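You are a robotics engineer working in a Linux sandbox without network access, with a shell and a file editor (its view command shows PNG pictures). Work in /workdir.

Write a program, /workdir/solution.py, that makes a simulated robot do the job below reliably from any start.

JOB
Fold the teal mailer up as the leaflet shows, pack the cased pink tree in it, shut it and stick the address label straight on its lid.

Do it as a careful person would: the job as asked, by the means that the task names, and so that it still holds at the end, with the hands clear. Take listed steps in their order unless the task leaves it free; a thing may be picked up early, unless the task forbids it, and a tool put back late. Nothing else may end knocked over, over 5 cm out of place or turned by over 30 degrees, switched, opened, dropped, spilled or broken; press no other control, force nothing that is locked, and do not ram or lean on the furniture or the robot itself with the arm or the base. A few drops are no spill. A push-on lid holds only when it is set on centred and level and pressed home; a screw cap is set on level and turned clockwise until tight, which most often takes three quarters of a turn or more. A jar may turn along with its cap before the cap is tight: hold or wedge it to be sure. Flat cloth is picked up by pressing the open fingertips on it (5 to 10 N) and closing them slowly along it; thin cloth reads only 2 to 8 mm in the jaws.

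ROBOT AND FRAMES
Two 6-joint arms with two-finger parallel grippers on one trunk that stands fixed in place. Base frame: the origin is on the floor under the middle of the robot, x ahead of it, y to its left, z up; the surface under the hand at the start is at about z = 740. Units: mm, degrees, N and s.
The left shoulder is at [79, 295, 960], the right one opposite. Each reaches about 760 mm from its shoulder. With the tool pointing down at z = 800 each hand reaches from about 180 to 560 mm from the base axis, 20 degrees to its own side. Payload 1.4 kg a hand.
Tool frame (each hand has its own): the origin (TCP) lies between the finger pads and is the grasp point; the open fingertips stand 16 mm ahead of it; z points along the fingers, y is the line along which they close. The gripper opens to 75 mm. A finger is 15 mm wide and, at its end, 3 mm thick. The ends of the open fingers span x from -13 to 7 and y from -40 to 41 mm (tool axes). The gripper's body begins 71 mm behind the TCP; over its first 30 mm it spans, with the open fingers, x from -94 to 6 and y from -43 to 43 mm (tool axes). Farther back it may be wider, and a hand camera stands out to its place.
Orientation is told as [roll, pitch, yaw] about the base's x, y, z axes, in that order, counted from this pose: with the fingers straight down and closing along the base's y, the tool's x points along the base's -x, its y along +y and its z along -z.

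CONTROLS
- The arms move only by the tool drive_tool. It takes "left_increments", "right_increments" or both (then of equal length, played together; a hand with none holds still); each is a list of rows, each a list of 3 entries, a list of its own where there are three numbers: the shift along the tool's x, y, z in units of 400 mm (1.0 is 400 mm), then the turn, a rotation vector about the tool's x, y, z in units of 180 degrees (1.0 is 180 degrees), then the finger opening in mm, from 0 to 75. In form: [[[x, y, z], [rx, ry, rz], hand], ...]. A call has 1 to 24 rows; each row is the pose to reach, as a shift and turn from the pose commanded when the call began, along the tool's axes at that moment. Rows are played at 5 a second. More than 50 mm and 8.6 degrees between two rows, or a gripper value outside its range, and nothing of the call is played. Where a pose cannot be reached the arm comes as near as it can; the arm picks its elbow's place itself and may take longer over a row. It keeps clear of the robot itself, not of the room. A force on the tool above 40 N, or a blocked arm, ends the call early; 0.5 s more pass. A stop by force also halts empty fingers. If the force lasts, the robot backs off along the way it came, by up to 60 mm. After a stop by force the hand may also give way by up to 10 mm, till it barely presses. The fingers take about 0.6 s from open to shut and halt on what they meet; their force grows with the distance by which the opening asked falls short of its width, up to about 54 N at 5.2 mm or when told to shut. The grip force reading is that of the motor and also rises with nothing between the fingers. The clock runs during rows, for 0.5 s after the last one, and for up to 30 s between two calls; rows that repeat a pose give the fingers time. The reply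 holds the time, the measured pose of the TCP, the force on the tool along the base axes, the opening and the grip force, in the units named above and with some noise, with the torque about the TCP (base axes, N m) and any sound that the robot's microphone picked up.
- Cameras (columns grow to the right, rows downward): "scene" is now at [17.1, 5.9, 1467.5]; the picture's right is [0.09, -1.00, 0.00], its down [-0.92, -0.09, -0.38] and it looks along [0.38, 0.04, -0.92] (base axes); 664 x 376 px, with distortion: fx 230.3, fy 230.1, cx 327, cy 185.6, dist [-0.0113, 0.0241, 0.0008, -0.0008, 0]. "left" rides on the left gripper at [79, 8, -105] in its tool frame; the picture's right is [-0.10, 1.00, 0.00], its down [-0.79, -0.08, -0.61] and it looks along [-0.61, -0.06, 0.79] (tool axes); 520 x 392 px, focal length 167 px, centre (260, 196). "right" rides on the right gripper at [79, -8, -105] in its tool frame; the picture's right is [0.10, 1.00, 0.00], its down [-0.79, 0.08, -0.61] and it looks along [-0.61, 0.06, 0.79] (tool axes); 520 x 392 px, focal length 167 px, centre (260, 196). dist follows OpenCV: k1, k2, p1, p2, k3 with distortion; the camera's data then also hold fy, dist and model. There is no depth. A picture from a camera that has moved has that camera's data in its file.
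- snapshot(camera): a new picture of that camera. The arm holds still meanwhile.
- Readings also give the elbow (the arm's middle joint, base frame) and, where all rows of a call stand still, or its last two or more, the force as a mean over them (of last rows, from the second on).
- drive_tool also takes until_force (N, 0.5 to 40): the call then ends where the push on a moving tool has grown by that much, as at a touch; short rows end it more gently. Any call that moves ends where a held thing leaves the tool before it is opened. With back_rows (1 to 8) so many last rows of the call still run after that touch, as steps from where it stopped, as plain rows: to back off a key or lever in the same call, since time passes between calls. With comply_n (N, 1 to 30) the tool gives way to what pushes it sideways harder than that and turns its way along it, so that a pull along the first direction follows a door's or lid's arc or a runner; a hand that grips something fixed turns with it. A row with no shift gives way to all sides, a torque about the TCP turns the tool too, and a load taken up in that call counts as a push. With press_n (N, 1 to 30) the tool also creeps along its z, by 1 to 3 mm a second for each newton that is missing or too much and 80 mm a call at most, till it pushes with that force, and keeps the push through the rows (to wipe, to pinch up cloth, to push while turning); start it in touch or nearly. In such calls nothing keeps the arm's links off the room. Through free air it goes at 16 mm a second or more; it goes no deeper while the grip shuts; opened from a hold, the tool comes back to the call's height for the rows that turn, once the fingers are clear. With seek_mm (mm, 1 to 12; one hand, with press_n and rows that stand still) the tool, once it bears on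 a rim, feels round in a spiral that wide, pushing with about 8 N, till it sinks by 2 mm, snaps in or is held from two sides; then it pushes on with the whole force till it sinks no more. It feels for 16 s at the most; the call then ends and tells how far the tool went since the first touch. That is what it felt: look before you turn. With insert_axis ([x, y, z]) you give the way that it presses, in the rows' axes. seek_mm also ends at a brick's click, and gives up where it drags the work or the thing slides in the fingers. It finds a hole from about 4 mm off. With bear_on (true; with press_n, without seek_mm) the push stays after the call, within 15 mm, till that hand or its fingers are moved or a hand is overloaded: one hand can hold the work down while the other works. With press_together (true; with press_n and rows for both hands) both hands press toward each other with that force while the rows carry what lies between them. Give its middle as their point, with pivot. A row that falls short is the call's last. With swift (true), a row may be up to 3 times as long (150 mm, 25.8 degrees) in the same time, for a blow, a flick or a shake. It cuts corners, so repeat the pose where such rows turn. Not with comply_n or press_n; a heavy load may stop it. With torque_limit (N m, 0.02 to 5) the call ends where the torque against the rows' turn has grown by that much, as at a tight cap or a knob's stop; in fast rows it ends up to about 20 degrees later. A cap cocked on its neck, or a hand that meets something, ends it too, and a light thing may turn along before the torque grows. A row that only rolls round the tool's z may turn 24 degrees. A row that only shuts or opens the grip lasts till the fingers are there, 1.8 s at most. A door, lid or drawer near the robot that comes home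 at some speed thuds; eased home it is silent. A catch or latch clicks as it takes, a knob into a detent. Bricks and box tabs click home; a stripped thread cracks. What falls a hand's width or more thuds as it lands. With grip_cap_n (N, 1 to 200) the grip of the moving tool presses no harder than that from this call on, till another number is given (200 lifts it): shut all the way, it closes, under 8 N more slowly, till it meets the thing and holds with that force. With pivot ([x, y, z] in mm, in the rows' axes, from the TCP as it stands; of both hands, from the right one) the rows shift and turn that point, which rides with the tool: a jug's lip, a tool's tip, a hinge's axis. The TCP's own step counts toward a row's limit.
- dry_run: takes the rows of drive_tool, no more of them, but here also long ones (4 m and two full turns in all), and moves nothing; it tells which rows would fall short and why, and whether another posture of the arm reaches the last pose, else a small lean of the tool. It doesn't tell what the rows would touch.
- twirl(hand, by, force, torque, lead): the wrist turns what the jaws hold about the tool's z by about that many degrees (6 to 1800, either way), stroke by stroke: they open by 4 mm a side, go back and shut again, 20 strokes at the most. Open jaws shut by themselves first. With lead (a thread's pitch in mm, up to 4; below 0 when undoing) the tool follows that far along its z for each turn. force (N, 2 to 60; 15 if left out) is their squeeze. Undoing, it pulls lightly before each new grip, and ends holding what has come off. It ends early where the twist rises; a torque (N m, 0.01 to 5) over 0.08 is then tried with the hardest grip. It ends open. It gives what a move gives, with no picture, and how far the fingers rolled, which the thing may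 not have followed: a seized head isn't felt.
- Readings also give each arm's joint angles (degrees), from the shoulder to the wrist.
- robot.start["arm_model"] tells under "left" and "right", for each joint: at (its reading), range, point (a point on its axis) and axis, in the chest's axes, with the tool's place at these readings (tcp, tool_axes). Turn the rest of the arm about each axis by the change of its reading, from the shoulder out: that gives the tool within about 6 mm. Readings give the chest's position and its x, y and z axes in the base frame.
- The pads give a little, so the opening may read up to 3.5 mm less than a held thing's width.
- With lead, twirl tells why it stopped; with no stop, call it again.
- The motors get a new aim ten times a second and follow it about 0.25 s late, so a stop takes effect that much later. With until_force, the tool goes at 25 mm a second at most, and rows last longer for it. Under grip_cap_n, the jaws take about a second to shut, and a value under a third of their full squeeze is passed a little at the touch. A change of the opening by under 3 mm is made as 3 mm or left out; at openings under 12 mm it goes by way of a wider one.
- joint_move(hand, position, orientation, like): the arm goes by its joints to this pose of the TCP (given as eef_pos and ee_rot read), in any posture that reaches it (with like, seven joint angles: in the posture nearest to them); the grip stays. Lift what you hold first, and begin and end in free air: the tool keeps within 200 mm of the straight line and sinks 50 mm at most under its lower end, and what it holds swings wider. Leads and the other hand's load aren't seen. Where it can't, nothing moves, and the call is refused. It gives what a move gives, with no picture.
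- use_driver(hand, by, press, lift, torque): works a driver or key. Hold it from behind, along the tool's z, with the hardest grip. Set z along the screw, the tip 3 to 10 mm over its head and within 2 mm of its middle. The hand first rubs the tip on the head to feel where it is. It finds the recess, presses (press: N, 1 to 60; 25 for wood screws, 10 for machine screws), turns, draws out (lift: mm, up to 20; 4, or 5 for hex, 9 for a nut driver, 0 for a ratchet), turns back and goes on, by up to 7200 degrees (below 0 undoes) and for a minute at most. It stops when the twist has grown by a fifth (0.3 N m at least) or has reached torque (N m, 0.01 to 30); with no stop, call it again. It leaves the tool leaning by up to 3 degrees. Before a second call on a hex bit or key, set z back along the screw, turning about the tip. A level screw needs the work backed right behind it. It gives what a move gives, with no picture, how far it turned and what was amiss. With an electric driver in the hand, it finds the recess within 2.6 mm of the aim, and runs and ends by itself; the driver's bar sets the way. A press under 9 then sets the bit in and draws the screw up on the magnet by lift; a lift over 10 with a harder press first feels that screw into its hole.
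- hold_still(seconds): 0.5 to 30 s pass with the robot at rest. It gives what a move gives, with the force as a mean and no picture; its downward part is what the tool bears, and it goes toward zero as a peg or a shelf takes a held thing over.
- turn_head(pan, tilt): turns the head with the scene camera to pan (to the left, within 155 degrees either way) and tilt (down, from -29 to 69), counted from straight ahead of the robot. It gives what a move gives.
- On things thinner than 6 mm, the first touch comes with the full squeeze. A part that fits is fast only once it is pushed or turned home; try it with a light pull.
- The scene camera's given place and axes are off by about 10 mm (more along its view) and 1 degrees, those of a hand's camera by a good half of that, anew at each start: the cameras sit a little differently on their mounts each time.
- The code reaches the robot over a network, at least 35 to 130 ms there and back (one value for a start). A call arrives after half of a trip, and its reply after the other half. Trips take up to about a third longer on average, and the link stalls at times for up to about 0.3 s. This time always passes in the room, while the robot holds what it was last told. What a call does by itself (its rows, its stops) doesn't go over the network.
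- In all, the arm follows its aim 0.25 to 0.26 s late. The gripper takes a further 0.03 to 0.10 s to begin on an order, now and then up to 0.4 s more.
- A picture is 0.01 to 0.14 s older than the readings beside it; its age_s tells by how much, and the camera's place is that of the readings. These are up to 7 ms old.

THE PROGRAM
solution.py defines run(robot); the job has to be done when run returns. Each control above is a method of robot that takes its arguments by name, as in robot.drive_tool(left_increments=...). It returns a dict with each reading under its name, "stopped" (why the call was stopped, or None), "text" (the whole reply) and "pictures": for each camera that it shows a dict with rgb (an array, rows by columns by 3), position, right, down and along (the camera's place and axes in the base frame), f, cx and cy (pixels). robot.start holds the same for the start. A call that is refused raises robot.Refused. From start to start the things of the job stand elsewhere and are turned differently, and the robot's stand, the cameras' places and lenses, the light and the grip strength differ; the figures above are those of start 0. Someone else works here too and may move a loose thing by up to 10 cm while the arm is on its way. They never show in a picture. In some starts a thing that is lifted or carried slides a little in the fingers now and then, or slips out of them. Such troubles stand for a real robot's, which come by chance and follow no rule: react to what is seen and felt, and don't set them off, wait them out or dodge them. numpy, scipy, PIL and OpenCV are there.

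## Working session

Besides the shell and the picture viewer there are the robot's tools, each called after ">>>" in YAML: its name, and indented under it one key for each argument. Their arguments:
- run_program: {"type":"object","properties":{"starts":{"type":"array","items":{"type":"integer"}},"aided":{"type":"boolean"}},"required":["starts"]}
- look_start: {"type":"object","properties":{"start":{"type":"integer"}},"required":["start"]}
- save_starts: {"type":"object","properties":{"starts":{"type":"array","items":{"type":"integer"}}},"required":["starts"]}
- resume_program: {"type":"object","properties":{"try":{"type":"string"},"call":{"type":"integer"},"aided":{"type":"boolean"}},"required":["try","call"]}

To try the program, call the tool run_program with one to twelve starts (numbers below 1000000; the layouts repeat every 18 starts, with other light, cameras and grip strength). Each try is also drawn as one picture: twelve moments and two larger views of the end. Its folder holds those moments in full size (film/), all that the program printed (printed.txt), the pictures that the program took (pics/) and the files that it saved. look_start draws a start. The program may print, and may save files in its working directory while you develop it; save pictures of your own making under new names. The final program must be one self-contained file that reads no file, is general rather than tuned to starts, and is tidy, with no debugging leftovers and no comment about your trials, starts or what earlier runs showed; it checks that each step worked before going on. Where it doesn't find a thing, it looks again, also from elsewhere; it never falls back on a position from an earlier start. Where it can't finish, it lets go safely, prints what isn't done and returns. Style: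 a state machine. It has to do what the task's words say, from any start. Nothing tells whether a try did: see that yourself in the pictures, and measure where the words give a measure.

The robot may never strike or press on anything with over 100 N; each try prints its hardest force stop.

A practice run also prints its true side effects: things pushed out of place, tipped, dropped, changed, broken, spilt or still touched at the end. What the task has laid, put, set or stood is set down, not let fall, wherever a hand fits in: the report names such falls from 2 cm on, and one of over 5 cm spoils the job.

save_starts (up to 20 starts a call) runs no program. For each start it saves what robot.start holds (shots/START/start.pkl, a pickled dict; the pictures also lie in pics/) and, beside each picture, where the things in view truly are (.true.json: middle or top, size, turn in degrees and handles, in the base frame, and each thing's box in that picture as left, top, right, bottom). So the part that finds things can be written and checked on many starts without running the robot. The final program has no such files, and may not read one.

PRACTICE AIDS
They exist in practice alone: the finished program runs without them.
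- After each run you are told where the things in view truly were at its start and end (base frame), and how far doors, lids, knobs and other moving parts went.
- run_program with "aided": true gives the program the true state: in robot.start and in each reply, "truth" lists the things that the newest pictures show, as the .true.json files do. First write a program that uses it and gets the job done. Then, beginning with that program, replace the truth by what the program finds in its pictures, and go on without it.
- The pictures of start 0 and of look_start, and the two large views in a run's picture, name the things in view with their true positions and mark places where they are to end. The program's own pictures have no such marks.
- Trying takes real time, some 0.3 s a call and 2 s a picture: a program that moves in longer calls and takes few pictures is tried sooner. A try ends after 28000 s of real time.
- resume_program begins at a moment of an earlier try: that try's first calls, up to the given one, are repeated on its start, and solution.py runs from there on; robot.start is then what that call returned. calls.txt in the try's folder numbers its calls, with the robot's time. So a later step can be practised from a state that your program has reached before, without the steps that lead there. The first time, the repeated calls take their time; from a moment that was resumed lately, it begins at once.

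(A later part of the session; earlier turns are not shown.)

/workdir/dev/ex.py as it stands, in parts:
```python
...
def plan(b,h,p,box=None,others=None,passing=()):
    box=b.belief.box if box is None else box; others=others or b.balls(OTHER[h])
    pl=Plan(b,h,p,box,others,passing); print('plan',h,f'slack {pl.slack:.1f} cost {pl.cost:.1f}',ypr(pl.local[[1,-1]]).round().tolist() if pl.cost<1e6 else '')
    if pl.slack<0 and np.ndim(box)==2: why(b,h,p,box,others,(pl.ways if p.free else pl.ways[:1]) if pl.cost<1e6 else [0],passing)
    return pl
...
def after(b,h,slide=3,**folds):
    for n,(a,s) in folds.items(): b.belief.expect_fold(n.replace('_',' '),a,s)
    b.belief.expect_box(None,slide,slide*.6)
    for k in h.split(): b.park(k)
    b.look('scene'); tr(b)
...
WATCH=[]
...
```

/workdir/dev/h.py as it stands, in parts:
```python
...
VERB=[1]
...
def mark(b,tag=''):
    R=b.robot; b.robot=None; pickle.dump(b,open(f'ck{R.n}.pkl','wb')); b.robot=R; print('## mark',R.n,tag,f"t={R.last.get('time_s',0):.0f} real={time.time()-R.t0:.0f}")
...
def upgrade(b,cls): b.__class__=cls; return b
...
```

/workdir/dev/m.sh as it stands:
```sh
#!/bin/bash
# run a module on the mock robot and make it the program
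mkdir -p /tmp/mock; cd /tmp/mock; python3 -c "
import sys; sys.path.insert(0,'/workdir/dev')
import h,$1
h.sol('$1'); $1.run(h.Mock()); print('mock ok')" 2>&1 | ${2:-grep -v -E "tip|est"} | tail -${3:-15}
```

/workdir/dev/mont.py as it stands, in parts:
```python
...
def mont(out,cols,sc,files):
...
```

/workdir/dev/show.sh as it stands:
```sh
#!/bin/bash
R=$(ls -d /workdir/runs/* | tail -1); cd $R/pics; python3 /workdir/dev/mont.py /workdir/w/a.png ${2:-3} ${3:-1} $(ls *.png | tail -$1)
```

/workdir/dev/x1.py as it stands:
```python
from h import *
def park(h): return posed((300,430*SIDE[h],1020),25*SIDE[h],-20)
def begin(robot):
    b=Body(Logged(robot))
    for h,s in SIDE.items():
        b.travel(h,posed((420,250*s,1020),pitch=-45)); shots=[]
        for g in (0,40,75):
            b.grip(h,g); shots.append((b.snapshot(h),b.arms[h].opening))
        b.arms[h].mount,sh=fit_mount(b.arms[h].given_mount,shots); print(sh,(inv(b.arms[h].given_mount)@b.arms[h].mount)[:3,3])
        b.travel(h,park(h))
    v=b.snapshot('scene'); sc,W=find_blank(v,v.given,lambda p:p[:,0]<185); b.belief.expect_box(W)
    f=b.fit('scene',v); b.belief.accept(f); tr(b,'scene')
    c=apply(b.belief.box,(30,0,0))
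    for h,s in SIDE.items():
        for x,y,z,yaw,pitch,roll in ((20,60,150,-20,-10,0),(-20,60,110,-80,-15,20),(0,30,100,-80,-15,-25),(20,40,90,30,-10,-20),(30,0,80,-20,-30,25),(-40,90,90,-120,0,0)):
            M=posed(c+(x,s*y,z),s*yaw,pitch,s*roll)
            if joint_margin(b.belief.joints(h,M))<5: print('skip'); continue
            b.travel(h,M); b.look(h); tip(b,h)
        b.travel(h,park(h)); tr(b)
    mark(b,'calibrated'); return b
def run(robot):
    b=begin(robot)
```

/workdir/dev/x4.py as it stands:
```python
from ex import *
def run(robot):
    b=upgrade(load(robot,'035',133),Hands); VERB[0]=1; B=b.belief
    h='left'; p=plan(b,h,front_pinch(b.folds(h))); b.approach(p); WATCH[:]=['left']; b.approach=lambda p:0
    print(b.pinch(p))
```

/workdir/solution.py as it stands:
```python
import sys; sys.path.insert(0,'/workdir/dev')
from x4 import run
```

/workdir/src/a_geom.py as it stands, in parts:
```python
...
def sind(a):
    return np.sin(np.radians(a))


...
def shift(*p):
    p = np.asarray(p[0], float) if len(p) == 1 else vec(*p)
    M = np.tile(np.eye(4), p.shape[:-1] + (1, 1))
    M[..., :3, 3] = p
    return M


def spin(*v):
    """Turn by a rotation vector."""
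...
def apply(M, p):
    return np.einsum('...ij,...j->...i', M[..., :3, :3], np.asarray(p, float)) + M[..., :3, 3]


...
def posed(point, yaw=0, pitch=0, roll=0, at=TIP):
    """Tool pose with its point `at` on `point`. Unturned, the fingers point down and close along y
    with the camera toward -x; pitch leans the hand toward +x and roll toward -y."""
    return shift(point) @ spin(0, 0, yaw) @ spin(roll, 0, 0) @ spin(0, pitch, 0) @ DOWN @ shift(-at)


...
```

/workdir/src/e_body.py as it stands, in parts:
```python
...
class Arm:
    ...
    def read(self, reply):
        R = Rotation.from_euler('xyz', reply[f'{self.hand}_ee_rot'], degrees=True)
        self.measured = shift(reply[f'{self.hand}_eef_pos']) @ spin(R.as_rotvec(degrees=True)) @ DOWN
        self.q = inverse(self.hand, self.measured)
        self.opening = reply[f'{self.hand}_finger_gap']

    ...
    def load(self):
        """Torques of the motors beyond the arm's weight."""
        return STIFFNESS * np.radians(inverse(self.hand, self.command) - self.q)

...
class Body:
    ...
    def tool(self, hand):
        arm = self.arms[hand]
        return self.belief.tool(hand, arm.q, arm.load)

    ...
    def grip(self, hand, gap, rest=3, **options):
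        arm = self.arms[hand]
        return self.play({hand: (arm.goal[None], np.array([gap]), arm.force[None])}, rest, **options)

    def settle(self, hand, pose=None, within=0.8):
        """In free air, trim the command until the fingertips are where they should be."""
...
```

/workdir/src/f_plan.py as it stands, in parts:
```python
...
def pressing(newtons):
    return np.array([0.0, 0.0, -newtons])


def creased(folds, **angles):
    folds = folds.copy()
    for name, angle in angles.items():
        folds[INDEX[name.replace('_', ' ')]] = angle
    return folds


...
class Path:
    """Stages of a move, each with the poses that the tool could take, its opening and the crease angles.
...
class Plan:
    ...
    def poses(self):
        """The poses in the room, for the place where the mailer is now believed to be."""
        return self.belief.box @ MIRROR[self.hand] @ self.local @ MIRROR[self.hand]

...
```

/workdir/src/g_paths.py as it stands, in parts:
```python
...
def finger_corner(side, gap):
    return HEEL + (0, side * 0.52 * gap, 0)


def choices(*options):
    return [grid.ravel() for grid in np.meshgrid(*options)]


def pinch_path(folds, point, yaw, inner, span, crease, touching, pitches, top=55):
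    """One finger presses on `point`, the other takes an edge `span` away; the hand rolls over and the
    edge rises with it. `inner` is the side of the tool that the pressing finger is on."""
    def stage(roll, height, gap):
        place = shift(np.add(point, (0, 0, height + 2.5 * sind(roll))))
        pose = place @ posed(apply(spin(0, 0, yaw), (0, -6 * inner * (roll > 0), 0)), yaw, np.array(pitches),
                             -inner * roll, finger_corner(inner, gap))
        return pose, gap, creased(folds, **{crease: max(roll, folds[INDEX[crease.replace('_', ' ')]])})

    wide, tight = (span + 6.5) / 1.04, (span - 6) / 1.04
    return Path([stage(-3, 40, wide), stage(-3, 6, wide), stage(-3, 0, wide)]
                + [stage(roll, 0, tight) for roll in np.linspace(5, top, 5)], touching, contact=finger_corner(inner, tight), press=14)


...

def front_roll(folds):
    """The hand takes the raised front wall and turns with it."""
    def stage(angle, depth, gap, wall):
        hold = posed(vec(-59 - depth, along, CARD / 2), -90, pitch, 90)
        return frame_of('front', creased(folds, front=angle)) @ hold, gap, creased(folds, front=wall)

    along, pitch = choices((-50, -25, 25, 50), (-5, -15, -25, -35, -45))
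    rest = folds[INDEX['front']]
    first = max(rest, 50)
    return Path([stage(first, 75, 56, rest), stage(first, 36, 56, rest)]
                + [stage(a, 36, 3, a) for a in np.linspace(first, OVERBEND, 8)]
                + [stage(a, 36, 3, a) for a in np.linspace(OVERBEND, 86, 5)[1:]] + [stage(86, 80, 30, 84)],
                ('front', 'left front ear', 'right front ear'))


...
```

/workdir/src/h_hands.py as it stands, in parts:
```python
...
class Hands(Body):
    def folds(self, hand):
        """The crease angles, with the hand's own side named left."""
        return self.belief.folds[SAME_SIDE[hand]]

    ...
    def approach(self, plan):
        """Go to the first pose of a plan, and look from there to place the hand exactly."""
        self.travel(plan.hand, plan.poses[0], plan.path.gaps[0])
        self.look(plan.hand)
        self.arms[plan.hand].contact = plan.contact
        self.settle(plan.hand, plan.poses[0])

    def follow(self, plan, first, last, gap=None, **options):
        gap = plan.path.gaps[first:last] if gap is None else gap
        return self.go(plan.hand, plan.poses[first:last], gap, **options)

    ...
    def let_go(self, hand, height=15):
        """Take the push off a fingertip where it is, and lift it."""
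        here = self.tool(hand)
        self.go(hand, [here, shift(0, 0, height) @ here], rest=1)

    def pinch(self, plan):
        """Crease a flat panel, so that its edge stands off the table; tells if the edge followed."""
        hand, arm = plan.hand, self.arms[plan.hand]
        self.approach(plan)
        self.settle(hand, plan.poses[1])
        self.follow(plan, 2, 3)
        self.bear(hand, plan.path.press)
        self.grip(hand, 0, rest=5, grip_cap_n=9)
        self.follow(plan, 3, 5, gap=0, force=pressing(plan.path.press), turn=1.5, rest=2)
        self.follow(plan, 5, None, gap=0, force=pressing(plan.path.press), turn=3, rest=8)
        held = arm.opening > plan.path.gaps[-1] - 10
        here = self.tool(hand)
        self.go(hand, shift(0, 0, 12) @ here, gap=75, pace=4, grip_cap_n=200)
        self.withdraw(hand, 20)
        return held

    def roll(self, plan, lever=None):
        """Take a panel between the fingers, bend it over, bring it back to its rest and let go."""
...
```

>>> resume_program:
  try: "035_start8"
  call: 133
  aided: true

```text
start 8: the program ran to its end; ended at 249 s after 32 calls; force stops 0; side effects: post box is still touched; picture: runs/036_start8/film.png
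truly, at the start (base frame, mm): teal mailer middle [401.0, 14.0, 741.0], turned -96.0 degrees; cased pink tree middle [578.0, 191.0, 760.0], turned 142.0 degrees; teal mailer inside top [405.0, 14.0, 743.0], turned -96.0 degrees; address label middle [566.0, -280.0, 815.0], turned -73.0 degrees; orange carnelian tree middle [371.0, 485.0, 772.0], turned -90.0 degrees; yellow citrine tree middle [406.0, 425.0, 772.0], turned -90.0 degrees; purple amethyst tree middle [451.0, 485.0, 772.0], turned -90.0 degrees; blue sodalite tree middle [486.0, 425.0, 772.0], turned -90.0 degrees; stepped side middle [483.0, 551.0, 850.0], turned -90.0 degrees; stepped side middle [483.0, 599.0, 850.0], turned -90.0 degrees; slotted block middle [484.0, 575.0, 750.0], turned -90.0 degrees; green aventurine tree middle [536.0, 485.0, 772.0], turned -90.0 degrees; new roller middle [531.0, -750.0, 766.0], turned -90.0 degrees; roller cradle middle [531.0, -745.0, 752.0], turned -90.0 degrees; red garnet tree middle [571.0, 425.0, 772.0], turned -90.0 degrees; teal mailer left inner wall middle [421.0, 195.0, 741.0], turned to 0.0 degrees (shut 90.0, open 0.0)
truly, at the end (base frame, mm): teal mailer middle [406.0, -61.0, 742.0], turned -67.0 degrees; cased pink tree middle [578.0, 191.0, 760.0], turned 142.0 degrees; teal mailer inside top [409.0, -60.0, 743.0], turned -67.0 degrees; address label middle [566.0, -280.0, 815.0], turned -73.0 degrees; teal mailer left front ear middle [282.0, 7.0, 742.0], turned to 0.1 degrees (shut 90.0, open 0.0); teal mailer front wall middle [325.0, -96.0, 742.0], turned to 0.0 degrees (shut 90.0, open 0.0); teal mailer left outer wall middle [360.0, 47.0, 742.0], turned to 0.0 degrees (shut 90.0, open 0.0); teal mailer left wall top middle [347.0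, 77.0, 742.0], turned to 0.1 degrees (shut 90.0, open 0.0); teal mailer left inner wall middle [335.0, 104.0, 752.0], turned to 21.6 degrees (shut 90.0, open 0.0); teal mailer left back ear middle [442.0, 75.0, 742.0], turned to 0.1 degrees (shut 90.0, open 0.0); teal mailer back wall middle [487.0, -27.0, 742.0], turned to -0.0 degrees (shut 90.0, open 0.0); teal mailer right front ear middle [370.0, -197.0, 742.0], turned to 0.0 degrees (shut 90.0, open 0.0); teal mailer right outer wall middle [452.0, -169.0, 742.0], turned to 0.0 degrees (shut 90.0, open 0.0); teal mailer right wall top middle [465.0, -199.0, 742.0], turned to 0.0 degrees (shut 90.0, open 0.0); teal mailer right back ear middle [529.0, -129.0, 742.0], turned to 0.0 degrees (shut 90.0, open 0.0); teal mailer lid middle [566.0, 7.0, 742.0], turned to 0.0 degrees (shut 90.0, open 0.0)
truly, parts that move: teal mailer left inner wall turns from 90 (shut) to 0 (open) degrees: 0 at the start, 0 to 21.6 on the way, 21.6 at the end; teal mailer left front ear turns from 90 (shut) to 0 (open) degrees: 0 at the start, 0 to 0.1 on the way, 0.1 at the end; teal mailer right outer wall turns from 90 (shut) to 0 (open) degrees: -0 at the start, -0 to -0 on the way, 0 at the end; teal mailer right wall top turns from 90 (shut) to 0 (open) degrees: 0 at the start, 0 to 0 on the way, 0 at the end; teal mailer right back ear turns from 90 (shut) to 0 (open) degrees: 0 at the start, 0 to 0 on the way, 0 at the end; teal mailer left outer wall turns from 90 (shut) to 0 (open) degrees: -0 at the start, -0 to -0 on the way, 0 at the end; teal mailer left wall top turns from 90 (shut) to 0 (open) degrees: 0.1 at the start, 0.1 to 0.1 on the way, 0.1 at the end; teal mailer right inner wall turns from 90 (shut) to 0 (open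) degrees: 16.9 at the start, 16.9 to 17 on the way, 17 at the end
plan left slack 2.0 cost 0.4 [[-90.0, -35.0, 3.0], [-90.0, -35.0, -55.0]]
   fit 136 left 0.85 275
136  | Rinner 17/16 Linner 22/22 | box [408.0, -65.0, 742.0] 24 tilt 0 est [406.3 -71.9  23.7]
142  l [-60.5  46.6   9.4] err [-0.2  1.6  1.3] [ 0.2 -0.  -0. ] F [ 0.  -1.7 -2.8] M [ -7. -12.  10.] gap 66.8 0.1
144  l [-60.8  46.5   6.2] err [-0.5  1.5 -2. ] [ 0.3 -0.  -0. ] F [ 0.6 -2.7 -2.3] M [21.  4.  8.] gap 66.8 0.1
146  l [-60.   43.8   7.6] err [ 0.3 -1.2 -0.5] [-0.1  0.1 -0.1] F [-0.  -0.5 -0.9] M [-14.  -3.   5.] gap 66.8 0.1
148  l [-60.1  43.8   7.7] err [ 0.1 -1.2 -0.4] [-0.1  0.1 -0.1] F [-0.8  2.4  0.2] M [-67. -19.   3.] gap 66.8 0.0
150  l [-60.6  45.9   7.3] err [-0.4  0.9 -0.8] [0.1 0.2 0.3] F [-0.7  2.9  0.8] M [-71. -17.  -6.] gap 66.8 0.1
152  l [-61.5  46.    4.1] err [-1.2  0.9  2. ] [-0.  -0.   0.2] F [ 1.  -2.5 -2.9] M [19.  4.  3.] gap 66.8 0.1
154  l [-62.7  44.7   4.7] err [-2.4 -0.4  2.6] [-1.   1.1  0.8] F [  1.1  -7.4 -16.2] M [190.  -6.  13.] gap 66.6 0.1
156  l [-64.1  44.    4.5] err [-3.8 -1.1  2.5] [-1.2  0.8 -0. ] F [  1.9  -9.4 -15.4] M [261.  20.  25.] gap 52.2 8.7
158  l [-51.1  43.8  -1.4] err [ 8.9 -1.2 -4.7] [-0.6 -0.4  1.2] F [-1.4 -1.2 -9.4] M [138. -12. -34.] gap 11.6 0.0
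160  l [-57.7  50.  -17.3] err [  2.3   4.9 -22. ] [ 0.6 -1.5  0. ] F [ 4.5  0.1 -6.2] M [ 150.   31. -197.] gap 0.0 0.0
162  l [-74.8  49.5  13.8] err [-17.1  -0.5  19.1] [-1.3  6.1 -0.9] F [ 2.5 -2.1 -4.1] M [ 62. -68. -30.] gap 74.4 0.0
164  l [-52.2  58.8  14.1] err [-7.6 -2.6  9.6] [-1.3  3.1 -0.2] F [ 3.1 -0.7  0.1] M [ 82. -31. -99.] gap 74.8 0.1
False
```

```bash
cd /workdir/runs/036_start8/pics; ls; python3 - <<'E'
import cv2,glob,sys
sys.path.insert(0,'/workdir/dev'); from mont import mont
fs=sorted(glob.glob('*left.png'))
ims=[]
for f in fs[-7:-2]:
    im=cv2.imread(f)[110:290,140:380].copy(); im=cv2.resize(im,None,fx=2,fy=2,interpolation=cv2.INTER_CUBIC); cv2.putText(im,f,(3,14),0,.5,(0,255,255),1); ims.append(im)
mont('/workdir/w/a.png',3,1,ims)
E
```

```text
166_scene.json
166_scene.png
169_left.json
169_left.png
177_left.json
177_left.png
179_left.json
179_left.png
181_left.json
181_left.png
183_left.json
183_left.png
185_left.json
185_left.png
187_left.json
187_left.png
189_left.json
189_left.png
192_left.json
192_left.png
194_left.json
194_left.png
196_left.json
196_left.png
198_left.json
198_left.png
200_left.json
200_left.png
```

View /workdir/w/a.png

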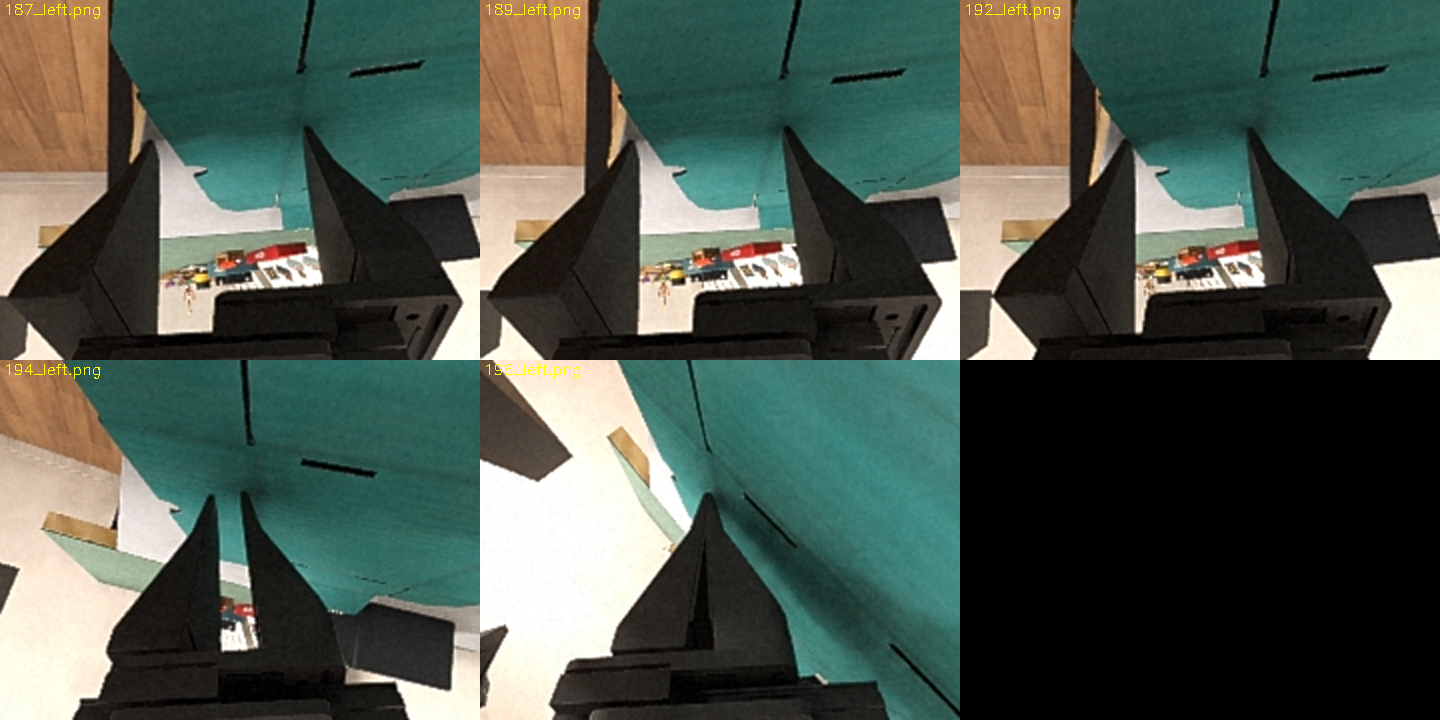

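```bash
cd /workdir; for r in runs/0{04,05,06,07,08,09,10,11,12,13,14,15,16,17,18,19,20}*; do echo "== $r $(wc -l < $r/solution.py)"; grep -n -i -E "cap|pinch" $r/solution.py | cut -c1-220 | head -4; done 2>/dev/null | head -90
```

```text
== runs/004_start8 23
== runs/005_start8 19
== runs/006_start8 15
== runs/007_start8 14
== runs/008_start8 19
== runs/009_start8 21
== runs/010_start8 21
== runs/011_start8 25
== runs/012_start8 23
== runs/013_start8 28
== runs/014_start8 36
== runs/015_start8 39
== runs/016_start6 39
== runs/017_start6 39
== runs/018_start6 22
== runs/019_start6 22
== runs/020_start6 23
```

```bash
cd /workdir; cat dev/x2.py dev/x3.py dev/x5.py | cut -c1-250; for r in 026 027 028 029 030 031; do echo == $r; grep -v -E "fit|^ *$" runs/${r}*/printed.txt | cut -c1-170 | head -14; done
```

```text
from h import *
from x1 import park
def pinch(b,h,name,C,width,flip=0,pitch=0,press=14,cap=12,top=45,inset=4):
    "C: crease frame in the box frame (y outward)"
    W=b.belief.box; g=min(75,(width+inset+8)/1.04); sg=-1 if flip else 1; x0=5 if pitch<0 else -1
    def P(roll,z,g,y=-inset): return b.belief.box@C@shift(0,y,z)@spin(roll,0,0)@posed((0,0,0),180*flip,pitch,at=np.array([x0,-sg*g*.52,16]))
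    b.travel(h,P(-3,40,g,-inset-3),g); b.look(h)
    b.go(h,P(-3,8,g,-inset-3)); b.settle(h); tip(b,h,'above')
    at=np.array([x0,-sg*g*.52,16])
    b.go(h,[P(-3,2.6,g,-inset-3)]*2,force=[(0,0,0),(0,0,-press)],at=at,rest=2); tip(b,h,'pressed')
    b.grip(h,0,rest=5,grip_cap_n=cap); tip(b,h,'shut')
    g2=b.arms[h].opening; y=-inset-3+(g-g2)*.52
    try:
        for r in (10,25,top):
            b.go(h,P(r,2.6+2.5*sind(r),g2,y),force=(0,0,-press),turn=3,rest=1); tip(b,h,f'roll {r}'); b.snapshot('scene'); tr(b)
    except Trouble as e: print(e)
    b.grip(h,75,grip_cap_n=200); b.go(h,shift(0,0,30)@b.aim(h))
def run(robot):
    b=load(robot,'025',39); VERB[0]=0
    pinch(b,'left','left inner',shift(0,146.1,0),62.4)
    b.belief.expect_box(None,4,2); b.belief.expect_fold('left inner',10,8); b.belief.expect_fold('left top',10,8)
    b.travel('left',park('left')); b.look('scene'); tr(b)
    pinch(b,'right','right front ear',shift(-78,-84.7,0)@spin(0,0,180),53.4,flip=1,top=45,pitch=-25)
    b.belief.expect_box(None,4,2); b.belief.expect_fold('right front ear',22,10)
    b.travel('right',park('right')); b.look('scene'); tr(b)
    mark(b)
from h import *
from x1 import park
def run(robot):
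    b=load(robot,'027',59); VERB[0]=0; h='left'; n='left inner'
    b.belief.expect_fold(n,18,2); b.belief.expect_fold('left top',0,1)
    def P(a,r=35,dz=0): return b.belief.box@shift(-8,153,1.3+dz)@spin(a,0,0)@posed((0,r,0),0,-25,-90)
    b.travel(h,P(33,65,-10),30); b.look(h); tr(b)
    b.go(h,P(33),rest=1); tip(b,h); b.grip(h,0,grip_cap_n=25,rest=5); tip(b,h); b.snapshot('scene'); tr(b)
    a0=33
    for dwell in (0,30,60,120):
        t=time.time()
        b.go(h,[P(a) for a in np.linspace(a0,140,12)],force=(0,0,-2),rest=1); tip(b,h); b.snapshot('scene'); tr(b,'top')
        if dwell: b.wait(dwell)
        b.go(h,[P(a) for a in np.linspace(140,88,6)]); b.grip(h,30); b.snapshot('scene'); tr(b,f'dwell {dwell} real {time.time()-t:.0f}'); a0=88
        b.grip(h,0,rest=5)
    b.grip(h,30); b.wait(60); b.snapshot('scene'); tr(b,'later')
    b.go(h,P(88,90)); mark(b)
from ex import *
def box(b):
    b.snapshot('scene'); m=b.robot.truth['teal mailer']; return np.r_[m['centre'][:2],m['yaw']+90]
def run(robot):
    b=upgrade(load(robot,'031',78),Hands); VERB[0]=0; B=b.belief; h='left'; off=spot(B.box)-box(b)
    for y0,N,d,pace,o in ((0,7,-1,10,(0,0,0)),(0,7,1,10,(0,-25,-15)),(115,7,-1,10,(-30,-30,-10)),(115,7,1,2,(-30,-30,-10)),(115,15,-1,10,(0,0,0)),(0,15,1,10,(0,-25,0))):
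        S=box(b); B.expect_box(on_table(*(S+off))); at=HEEL if o[1]<0 else TIP
        P=lambda y,z=0:B.box@posed((0,y0+y,CARD+z),*o,at)
        b.travel(h,P(0,15),0); b.go(h,P(0),at=at); b.bear(h,N); t0=apply(b.tool(h),at); out=[]
        for y in (25,50):
            b.go(h,P(d*y),force=pressing(N)+(0,.45*N*d,0),pace=pace,rest=1); out+=['tip',(apply(b.tool(h),at)-t0)[:2],'box',box(b)-S]
        b.let_go(h); print(y0,N,d,pace,o,*out,'end',box(b)-S)
== 026
Traceback (most recent call last):
  File "/workdir/dev/x2.py", line 20, in run
    pinch(b,'left','left inner',shift(0,146.1,0),62.4)
    ~~~~~^^^^^^^^^^^^^^^^^^^^^^^^^^^^^^^^^^^^^^^^^^^^^
  File "/workdir/dev/x2.py", line 7, in pinch
    b.travel(h,P(-3,40,g,-inset-3),g); b.look(h)
    ~~~~~~~~^^^^^^^^^^^^^^^^^^^^^^^^^
  File "/workdir/src/e_body.py", line 185, in travel
    self.grip(hand, gap, rest=2)
    ~~~~~~~~~^^^^^^^^^^^^^^^^^^^
== 027
47 above l tip [ -1.1 176.5   4.6] err [-1.   0.2 -1.4] F [-0.1  0.5 -1.3] gap 72.0 0.1
48 pressed l tip [  0.5 177.6   2. ] err [0.5 1.4 1.4] F [ 0.2 -1.2 16.1] gap 71.8 0.2
49 shut l tip [  0.3 177.3   1.9] err [0.3 1.1 1.3] F [ 0.2 -0.2 16.1] gap 66.0 7.4
50 roll 10 l tip [ -0.2 178.8   9.4] err [-0.1  3.   0.4] F [ 3.6  0.4 13.1] gap 56.2 6.2
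51  | Linner 10/-0 Ltop 3/-0 | box [401.0, 15.0, 742.0] -6 tilt 0 est [399.7   9.8  -6.2]
52 roll 25 l tip [ -0.7 177.1  16.5] err [-0.6  4.  -1.7] F [ 1.2  1.2 13.5] gap 52.4 14.6
53  | Linner 26/-0 Ltop 3/-0 | box [401.0, 14.0, 742.0] -6 tilt 0 est [399.7   9.8  -6.2]
54 roll 45 l tip [ -1.5 171.4  25.3] err [-1.4  5.1 -3.4] F [ 1.2  0.5 11. ] gap 51.4 9.3
55  | Linner 45/-0 Ltop 4/-0 | box [401.0, 14.0, 742.0] -6 tilt 0 est [399.7   9.8  -6.2]
59  | Linner 18/9 | box [401.0, 14.0, 742.0] -6 tilt 0 est [400.1   9.3  -6. ]
  !! 63 right hand out of reach, approached as far as the arm can: row 2 (row 2: the arm would meet the robot's body; short by 13.0 mm and 0.0 degrees)
Traceback (most recent call last):
== 028
62  | Linner 18/18 | box [401.0, 14.0, 742.0] -6 tilt 0 est [399.7   9.8  -6.2]
63  l tip [ -9.5 182.3  20.4] err [-1.4 -0.1  0.1] F [-0.8  1.   1.2] gap 29.6 0.2
64  l tip [-10.2 180.8  21.7] err [-2.1 -1.6  1.3] F [-0.6 -0.   0.7] gap 2.2 29.2
65  | Linner 28/18 Ltop 4/0 | box [401.0, 11.0, 741.0] -6 tilt 0 est [399.7   9.8  -6.2]
66  l tip [ -8.5 124.9  26.4] err [-0.5 -1.3  2.6] F [-0.5  0.4  3.9] gap 2.2 28.5
67 top | Linner 132/18 Ltop 8/0 | box [402.0, 13.0, 742.0] -7 tilt 0 est [399.7   9.8  -6.2]
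70 dwell 0 real 20 | Linner 72/18 | box [403.0, 13.0, 742.0] -6 tilt 0 est [399.7   9.8  -6.2]
72  l tip [ -7.6 125.4  25.5] err [ 0.4 -0.8  1.7] F [ 0.7 -1.1  3.1] gap 2.2 30.1
73 top | Linner 134/18 Ltop 6/0 | box [404.0, 14.0, 742.0] -6 tilt 0 est [399.7   9.8  -6.2]
77 dwell 30 real 49 | Linner 80/18 | box [403.0, 12.0, 742.0] -6 tilt 0 est [399.7   9.8  -6.2]
79  l tip [ -8.7 126.3  24.9] err [-0.7  0.1  1.1] F [-0.4  2.2  4.1] gap 2.2 28.0
80 top | Linner 135/18 Ltop 5/0 | box [404.0, 14.0, 742.0] -6 tilt 0 est [399.7   9.8  -6.2]
85 dwell 60 real 91 | Linner 80/18 | box [404.0, 13.0, 742.0] -7 tilt 0 est [399.7   9.8  -6.2]
87  l tip [ -7.5 126.7  24.9] err [0.5 0.5 1.1] F [-0.7  1.3  1.7] gap 2.2 28.1
== 029
plan left slack 1.7 cost 0.3 [[-0.0, -25.0, -3.0], [-0.0, -25.0, 45.0]]
False
58  | Linner 11/8 | box [399.0, 20.0, 742.0] -6 tilt 0 est [398.4  13.9  -6.2]
plan right slack 1.8 cost 0.3 [[-0.0, -35.0, -3.0], [-0.0, -35.0, 45.0]]
True
76  | Rinner 21/15 Linner 11/8 | box [400.0, 23.0, 742.0] -6 tilt 0 est [398.8  18.1  -6.3]
## mark 76  t=130 real=68
plan right slack 5.1 cost 1.0 [[45.0, 0.0, 0.0], [45.0, 0.0, 0.0]]
89 dragged | Rinner 21/16 Rtop -0/5 | box [399.0, -25.0, 742.0] -3 tilt 0 est [396.3 -30.   -0.7]
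92  | Rinner 21/16 Rtop -0/5 | box [399.0, -25.0, 742.0] -3 tilt 0 est [396.2 -29.8  -3. ]
plan left slack 5.5 cost 1.3 [[-60.0, -15.0, 0.0], [-60.0, -15.0, 0.0]]
105 dragged | Rinner 21/16 Rtop -0/4 | box [402.0, -35.0, 742.0] -2 tilt 0 est [380.7 -20.2  27.1]
108  | Rinner 21/16 Rtop -0/4 | box [402.0, -35.0, 742.0] -2 tilt 0 est [380.7 -20.2  27.1]
## mark 108  t=176 real=115
== 030
plan left slack 1.7 cost 0.3 [[-0.0, -25.0, -3.0], [-0.0, -25.0, 45.0]]
44  |  | box [401.0, 14.0, 741.0] -6 tilt 0 est [400.3   9.4  -6.3]
47 above l [-10.4 144.7   8.4] err [-0.3  0.2  0.1] [ 0.   0.1 -0. ] F [-0.8  0.   2.4] M [12. -1.  7.] gap 71.0 0.1
49 pressed l [ -8.7 144.8   3.9] err [1.3 0.3 1.7] [ 0.8 -0.8 -0.4] F [  3.2   0.6 -16.1] M [-30.  85.  -8.] gap 70.8 0.0
50 shut l [ -8.  147.2   4.1] err [2.  2.7 1.9] [ 0.6 -0.9  0. ] F [  4.1  -1.5 -15.9] M [ 17. 117.  -2.] gap 60.0 6.4
52 roll l [ -7.5 146.7   3.2] err [2.5 5.7 0.2] [ 1.1 -0.6  0.3] F [  2.3  -2.9 -13.9] M [38. 98. 28.] gap 56.6 6.9
54  | Linner 11/-0 Ltop 3/-0 | box [401.0, 16.0, 742.0] -6 tilt 0 est [400.3   9.4  -6.3]
55 roll l [ -7.7 148.4   2.2] err [ 2.3  7.4 -1.3] [ 2.1 -0.9  0.4] F [  2.2  -2.6 -11.9] M [  7. 133.  53.] gap 51.2 7.6
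57  | Linner 23/-0 Ltop 3/-0 | box [401.0, 16.0, 742.0] -6 tilt 0 est [400.3   9.4  -6.3]
58 roll l [ -8.1 148.5   1.4] err [ 2.   7.5 -2.6] [ 2.4 -1.   0.3] F [  0.9  -2.2 -10.5] M [-20. 113.  66.] gap 51.2 7.5
60  | Linner 35/-0 Ltop 3/-0 | box [401.0, 16.0, 742.0] -6 tilt 0 est [400.3   9.4  -6.3]
61 roll l [ -8.5 149.1   0.6] err [ 1.6  8.1 -3.7] [ 2.1 -1.   0.2] F [  1.5  -5.9 -10.3] M [ 50. 139. 161.] gap 51.2 7.6
63  | Linner 46/-0 Ltop 3/-0 | box [401.0, 16.0, 742.0] -6 tilt 0 est [400.3   9.4  -6.3]
66  | Linner 20/-0 | box [402.0, 8.0, 742.0] -6 tilt 0 est [400.3   9.4  -6.3]
== 031
plan left slack 2.0 cost 0.3 [[-0.0, -25.0, -3.0], [-0.0, -25.0, 45.0]]
True
58  | Linner 22/20 | box [401.0, 16.0, 742.0] -7 tilt 0 est [400.5  10.8  -6.6]
plan right slack 1.9 cost 0.5 [[0.0, -15.0, -3.0], [-0.0, -15.0, 45.0]]
True
78  | Rinner 16/15 Linner 22/20 | box [400.0, 16.0, 742.0] -6 tilt 0 est [399.2  11.3  -6.5]
## mark 78  t=134 real=73
plan left slack 6.4 cost 0.3 [[-30.0, -30.0, -10.0], [-30.0, -30.0, -10.0]]
plan right slack 6.4 cost 0.3 [[-45.0, -30.0, -10.0], [-45.0, -30.0, -10.0]]
95 dragged | Rinner 16/15 Linner 22/22 | box [405.0, -44.0, 742.0] -3 tilt 0 est [403.7 -66.2  -1. ]
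98  | Rinner 16/15 | box [405.0, -44.0, 742.0] -3 tilt 0 est [404.3 -48.3  -2.7]
plan left slack 6.4 cost 0.3 [[-90.0, -30.0, 10.0], [-90.0, -30.0, 10.0]]
plan right slack 6.4 cost 0.3 [[45.0, -30.0, -10.0], [45.0, -30.0, -10.0]]
119 dragged | Rinner 17/15 Linner 22/21 | box [410.0, -58.0, 742.0] 15 tilt 0 est [403.3 -71.   25.5]
```

```bash
cd /workdir; python3 - <<'E'
import re
s=open('src/g_paths.py').read()
a=s.index('def pinch_path'); b=s.index('def front_roll')
s=s[:a]+'''def pinch_path(folds, point, yaw, inner, width, run_up, crease, touching, pitches, top=55):
    """One finger presses `run_up` short of a point of a crease, the other takes the edge `width` beyond it.
    The hand rolls over and the edge rises with it, while the pressing finger slides into the crease; it must
    not get there first. `inner` is the side of the tool that the pressing finger is on."""
    def stage(roll, height, short, slack=0):
        gap = (width + short + slack - 3) / 1.04
        place = shift(np.add(point, (0, 0, height + 2.5 * sind(roll))))
        pose = place @ posed(apply(spin(0, 0, yaw), (0, inner * short, 0)), yaw, np.array(pitches),
                             -inner * roll, finger_corner(inner, gap))
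        return pose, gap, creased(folds, **{crease: max(roll, folds[INDEX[crease.replace('_', ' ')]])})

    shorts = np.linspace(run_up - 1, 0, int((run_up - 1) / 3.2) + 1)
    start = np.linspace(-3, 19, 12)
    return Path([stage(-3, height, run_up, 7) for height in (40, 6, 0)]
                + [stage(roll, 0, shorts[i * len(shorts) // len(start)]) for i, roll in enumerate(start)]
                + [stage(roll, 0, 0, -4) for roll in np.linspace(21, top, 4)],
                touching, contact=finger_corner(inner, width), press=14)


def front_pinch(folds):
    along, pitch = choices((-40, 45), (-5, -15, -25, -35))
    return pinch_path(folds, vec(-59, along, CARD), -90, 1, 57.6, 14, 'front',
                      ('bottom', 'front', 'left front ear', 'right front ear'), pitch)


def back_pinch(folds):
    return pinch_path(folds, (61.9, 99, CARD), -90, -1, 51.3, 14, 'back',
                      ('left outer', 'bottom', 'back', 'left back ear', 'left wing'), (-15, -25, -35))


def side_pinch(folds):
    return pinch_path(folds, (-10, 153, CARD), 0, -1, 55.5, 8, 'left_inner', ('left outer', 'left top', 'left inner'),
                      (-5, -15, -25, -35), 48)


'''+s[b:]
open('src/g_paths.py','w').write(s)
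s=open('src/h_hands.py').read()
a=s.index("        self.grip(hand, 0, rest=5, grip_cap_n=9)"); b=s.index("        here = self.tool(hand)\n        self.go(hand, shift(0, 0, 12)")
s=s[:a]+'''        self.grip(hand, plan.path.gaps[3], rest=2, grip_cap_n=10)
        self.follow(plan, 3, -3, force=pressing(plan.path.press), turn=2.5, rest=1)
        if arm.opening > plan.path.gaps[-1] + 0.7:
            self.follow(plan, -3, None, force=pressing(plan.path.press), turn=3, rest=8)
        held = arm.opening > plan.path.gaps[-1] + 0.7
'''+s[b:]
open('src/h_hands.py','w').write(s)
E
cat > dev/x4.py <<'E'
from ex import *
def run(robot):
    b=upgrade(load(robot,'035',133),Hands); VERB[0]=2; B=b.belief
    h='left'; p=plan(b,h,front_pinch(b.folds(h))); print(p.path.gaps); b.approach(p); b.settle(h,p.poses[1]); WATCH[:]=['left']; b.approach=b.settle=lambda *p:0
    print(b.pinch(p)); del b.approach,b.settle; WATCH[:]=[]; VERB[0]=0; after(b,h,4,front=(20,12)); mark(b)
    b.roll(plan(b,h,front_roll(b.folds(h)))); after(b,h,6,front=(80,6)); mark(b)
    p=plan(b,h,back_pinch(b.folds(h))); print(p.path.gaps); b.approach(p); b.settle(h,p.poses[1]); WATCH[:]=['left']; b.approach=b.settle=lambda *p:0; VERB[0]=2
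    print(b.pinch(p)); del b.approach,b.settle; WATCH[:]=[]; VERB[0]=0; after(b,h,4,back=(20,12),left_back_ear=(8,8),lid=(0,2)); mark(b)
E
dev/m.sh x4
```

```text
plan left slack 1.7 cost 0.4 [[-90.0, -35.0, 3.0], [-90.0, -35.0, -55.0]]
[72.7 72.7 72.7 65.  65.  65.  61.9 61.9 58.7 58.7 58.7 55.6 55.6 52.5 52.5 48.7 48.7 48.7 48.7]
False
## mark 154  t=27 real=1
plan left slack 7.7 cost 0.2 [[-90.0, -35.0, 40.0], [-90.0, -35.0, 4.0]]
## mark 172  t=68 real=1
plan left slack 2.0 cost 0.4 [[-90.0, -35.0, -3.0], [-90.0, -35.0, 55.0]]
[66.6 66.6 66.6 58.9 58.9 58.9 55.8 55.8 52.7 52.7 52.7 49.6 49.6 46.4 46.4 42.6 42.6 42.6 42.6]
False
## mark 193  t=94 real=2
mock ok
```

>>> resume_program:
  try: "035_start8"
  call: 133
  aided: true

```text
start 8: the program crashed; ended at 258 s after 36 calls; force stops 0; side effects: none; picture: runs/037_start8/film.png
truly, at the start (base frame, mm): teal mailer middle [401.0, 14.0, 741.0], turned -96.0 degrees; cased pink tree middle [578.0, 191.0, 760.0], turned 142.0 degrees; teal mailer inside top [405.0, 14.0, 743.0], turned -96.0 degrees; address label middle [566.0, -280.0, 815.0], turned -73.0 degrees; orange carnelian tree middle [371.0, 485.0, 772.0], turned -90.0 degrees; yellow citrine tree middle [406.0, 425.0, 772.0], turned -90.0 degrees; purple amethyst tree middle [451.0, 485.0, 772.0], turned -90.0 degrees; blue sodalite tree middle [486.0, 425.0, 772.0], turned -90.0 degrees; stepped side middle [483.0, 551.0, 850.0], turned -90.0 degrees; stepped side middle [483.0, 599.0, 850.0], turned -90.0 degrees; slotted block middle [484.0, 575.0, 750.0], turned -90.0 degrees; green aventurine tree middle [536.0, 485.0, 772.0], turned -90.0 degrees; new roller middle [531.0, -750.0, 766.0], turned -90.0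 degrees; roller cradle middle [531.0, -745.0, 752.0], turned -90.0 degrees; red garnet tree middle [571.0, 425.0, 772.0], turned -90.0 degrees; teal mailer left inner wall middle [421.0, 195.0, 741.0], turned to 0.0 degrees (shut 90.0, open 0.0)
truly, at the end (base frame, mm): teal mailer middle [407.0, -66.0, 742.0], turned -66.0 degrees; cased pink tree middle [578.0, 191.0, 760.0], turned 142.0 degrees; teal mailer inside top [411.0, -64.0, 743.0], turned -66.0 degrees; address label middle [566.0, -280.0, 815.0], turned -73.0 degrees; teal mailer front wall middle [327.0, -102.0, 742.0], turned to 0.0 degrees (shut 90.0, open 0.0); teal mailer left front ear middle [283.0, 0.0, 742.0], turned to 0.0 degrees (shut 90.0, open 0.0); teal mailer left outer wall middle [360.0, 41.0, 742.0], turned to 0.0 degrees (shut 90.0, open 0.0); teal mailer right front ear middle [373.0, -203.0, 742.0], turned to 0.0 degrees (shut 90.0, open 0.0); teal mailer right outer wall middle [455.0, -173.0, 742.0], turned to 0.0 degrees (shut 90.0, open 0.0); teal mailer back wall middle [488.0, -30.0, 742.0], turned to -0.0 degrees (shut 90.0, open 0.0); teal mailer left back ear middle [441.0, 71.0, 742.0], turned to 0.1 degrees (shut 90.0, open 0.0); teal mailer right wall top middle [468.0, -203.0, 742.0], turned to 0.0 degrees (shut 90.0, open 0.0); teal mailer right back ear middle [532.0, -132.0, 742.0], turned to 0.0 degrees (shut 90.0, open 0.0); teal mailer right inner wall middle [481.0, -231.0, 750.0], turned to 16.9 degrees (shut 90.0, open 0.0); teal mailer lid middle [567.0, 5.0, 742.0], turned to 0.0 degrees (shut 90.0, open 0.0); teal mailer left lid wing middle [528.0, 95.0, 742.0], turned to 0.0 degrees (shut 90.0, open 0.0)
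truly, parts that move: teal mailer left inner wall turns from 90 (shut) to 0 (open) degrees: 0 at the start, 0 to 21.6 on the way, 21.6 at the end; teal mailer right front ear turns from 90 (shut) to 0 (open) degrees: 0 at the start, 0 to 0 on the way, 0 at the end; teal mailer right inner wall turns from 90 (shut) to 0 (open) degrees: 16.9 at the start, 16.9 to 16.9 on the way, 16.9 at the end; teal mailer right wall top turns from 90 (shut) to 0 (open) degrees: 0 at the start, 0 to 0 on the way, 0 at the end; teal mailer front wall turns from 90 (shut) to 0 (open) degrees: 0 at the start, 0 to 0 on the way, 0 at the end; teal mailer left front ear turns from 90 (shut) to 0 (open) degrees: 0 at the start, 0 to 0 on the way, 0 at the end; teal mailer left outer wall turns from 90 (shut) to 0 (open) degrees: -0 at the start, -0 to -0 on the way, 0 at the end; teal mailer left wall top turns from 90 (shut) to 0 (open) degrees: 0.1 at the start, 0.1 to 0.1 on the way, 0.1 at the end
plan left slack 1.7 cost 0.4 [[-90.0, -35.0, 3.0], [-90.0, -35.0, -55.0]]
[72.7 72.7 72.7 65.  65.  65.  61.9 61.9 58.7 58.7 58.7 55.6 55.6 52.5 52.5 48.7 48.7 48.7 48.7]
   fit 136 left 0.84 281
136  | Rinner 17/16 Linner 22/22 | box [408.0, -65.0, 742.0] 24 tilt 0 est [406.  -72.   23.7]
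147  l [-52.   45.8   4.4] err [0.9 0.8 2.3] [-0.1  0.1  0.1] F [ 0.5 -2.7 -2.9] M [24. -7.  9.] gap 73.2 0.0
148  | Rinner 17/16 Linner 22/22 | box [408.0, -65.0, 742.0] 24 tilt 0 est [406.  -72.   23.7]
149  l [-55.2  44.4   4.5] err [-2.4 -0.6  2.5] [-1.3  1.3  0.5] F [  2.2  -9.9 -15.6] M [272.  19.  12.] gap 72.8 0.2
150  | Rinner 17/16 Linner 22/22 | box [408.0, -65.0, 741.0] 24 tilt 0 est [406.  -72.   23.7]
151  l [-55.5  44.    4.7] err [-2.6 -1.1  2.7] [-1.4  1.1  0.4] F [  2.7 -10.4 -15.4] M [291.  33.  10.] gap 66.2 5.5
152  | Rinner 17/16 Linner 22/22 | box [407.0, -66.0, 741.0] 24 tilt 0 est [406.  -72.   23.7]
153  l [-50.   43.3   3.4] err [ 4.6 -1.7  1.5] [-1.1  0.4  0.4] F [ -0.1  -4.7 -13.3] M [170. -10. -39.] gap 48.0 0.1
154  | Rinner 17/16 Linner 22/22 | box [407.0, -66.0, 741.0] 24 tilt 0 est [406.  -72.   23.7]
155  l [-53.4  42.2  14.4] err [-3.3 -1.2 -1. ] [-0.2  1.1 -0.5] F [-1.9  3.5  2.1] M [-56. -69.  49.] gap 74.8 0.0
156  | Rinner 17/16 Linner 22/22 | box [407.0, -66.0, 742.0] 24 tilt 0 est [406.  -72.   23.7]
157  l [-43.6  53.7  31.4] err [ 0.5 -1.5  1.1] [-0.5 -0.1 -0. ] F [0.5 0.4 1.1] M [ 29.   8. -18.] gap 74.8 0.0
158  | Linner 22/22 | box [407.0, -66.0, 742.0] 24 tilt 0 est [406.  -72.   23.7]
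False
160  | Rinner 17/15 | box [407.0, -66.0, 742.0] 24 tilt 0 est [405.4 -72.9  23.8]
## mark 160  t=242 real=28
plan left slack 6.6 cost 0.2 [[-90.0, -35.0, 40.0], [-90.0, -35.0, 4.0]]
Traceback (most recent call last):
  File "/workdir/dev/x4.py", line 6, in run
    b.roll(plan(b,h,front_roll(b.folds(h)))); after(b,h,6,front=(80,6)); mark(b)
    ~~~~~~^^^^^^^^^^^^^^^^^^^^^^^^^^^^^^^^^^
  File "/workdir/src/h_hands.py", line 123, in roll
    raise Trouble('the fingers have missed the card')
e_body.Trouble: the fingers have missed the card
```

```bash
cd /workdir/runs/037_start8/pics; cat > /workdir/dev/crop.py <<'E'
import cv2,glob,sys
sys.path.insert(0,'/workdir/dev'); from mont import mont
# crop.py pattern first last x0 y0 x1 y1 scale cols
R=sorted(glob.glob('/workdir/runs/*'))[-1]; a=sys.argv; fs=sorted(glob.glob(f'{R}/pics/*{a[1]}.png'))[int(a[2]):int(a[3]) or None]; x0,y0,x1,y1=map(int,a[4:8]); ims=[]
for f in fs:
    im=cv2.imread(f)[y0:y1,x0:x1].copy(); im=cv2.resize(im,None,fx=float(a[8]),fy=float(a[8]),interpolation=cv2.INTER_CUBIC); cv2.putText(im,f.split('/')[-1][:-4],(3,14),0,.5,(0,255,255),1); ims.append(im)
mont('/workdir/w/a.png',int(a[9]),1,ims)
E
python3 /workdir/dev/crop.py left 1 5 180 135 320 215 4.5 2
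```

```text
(no output)
```

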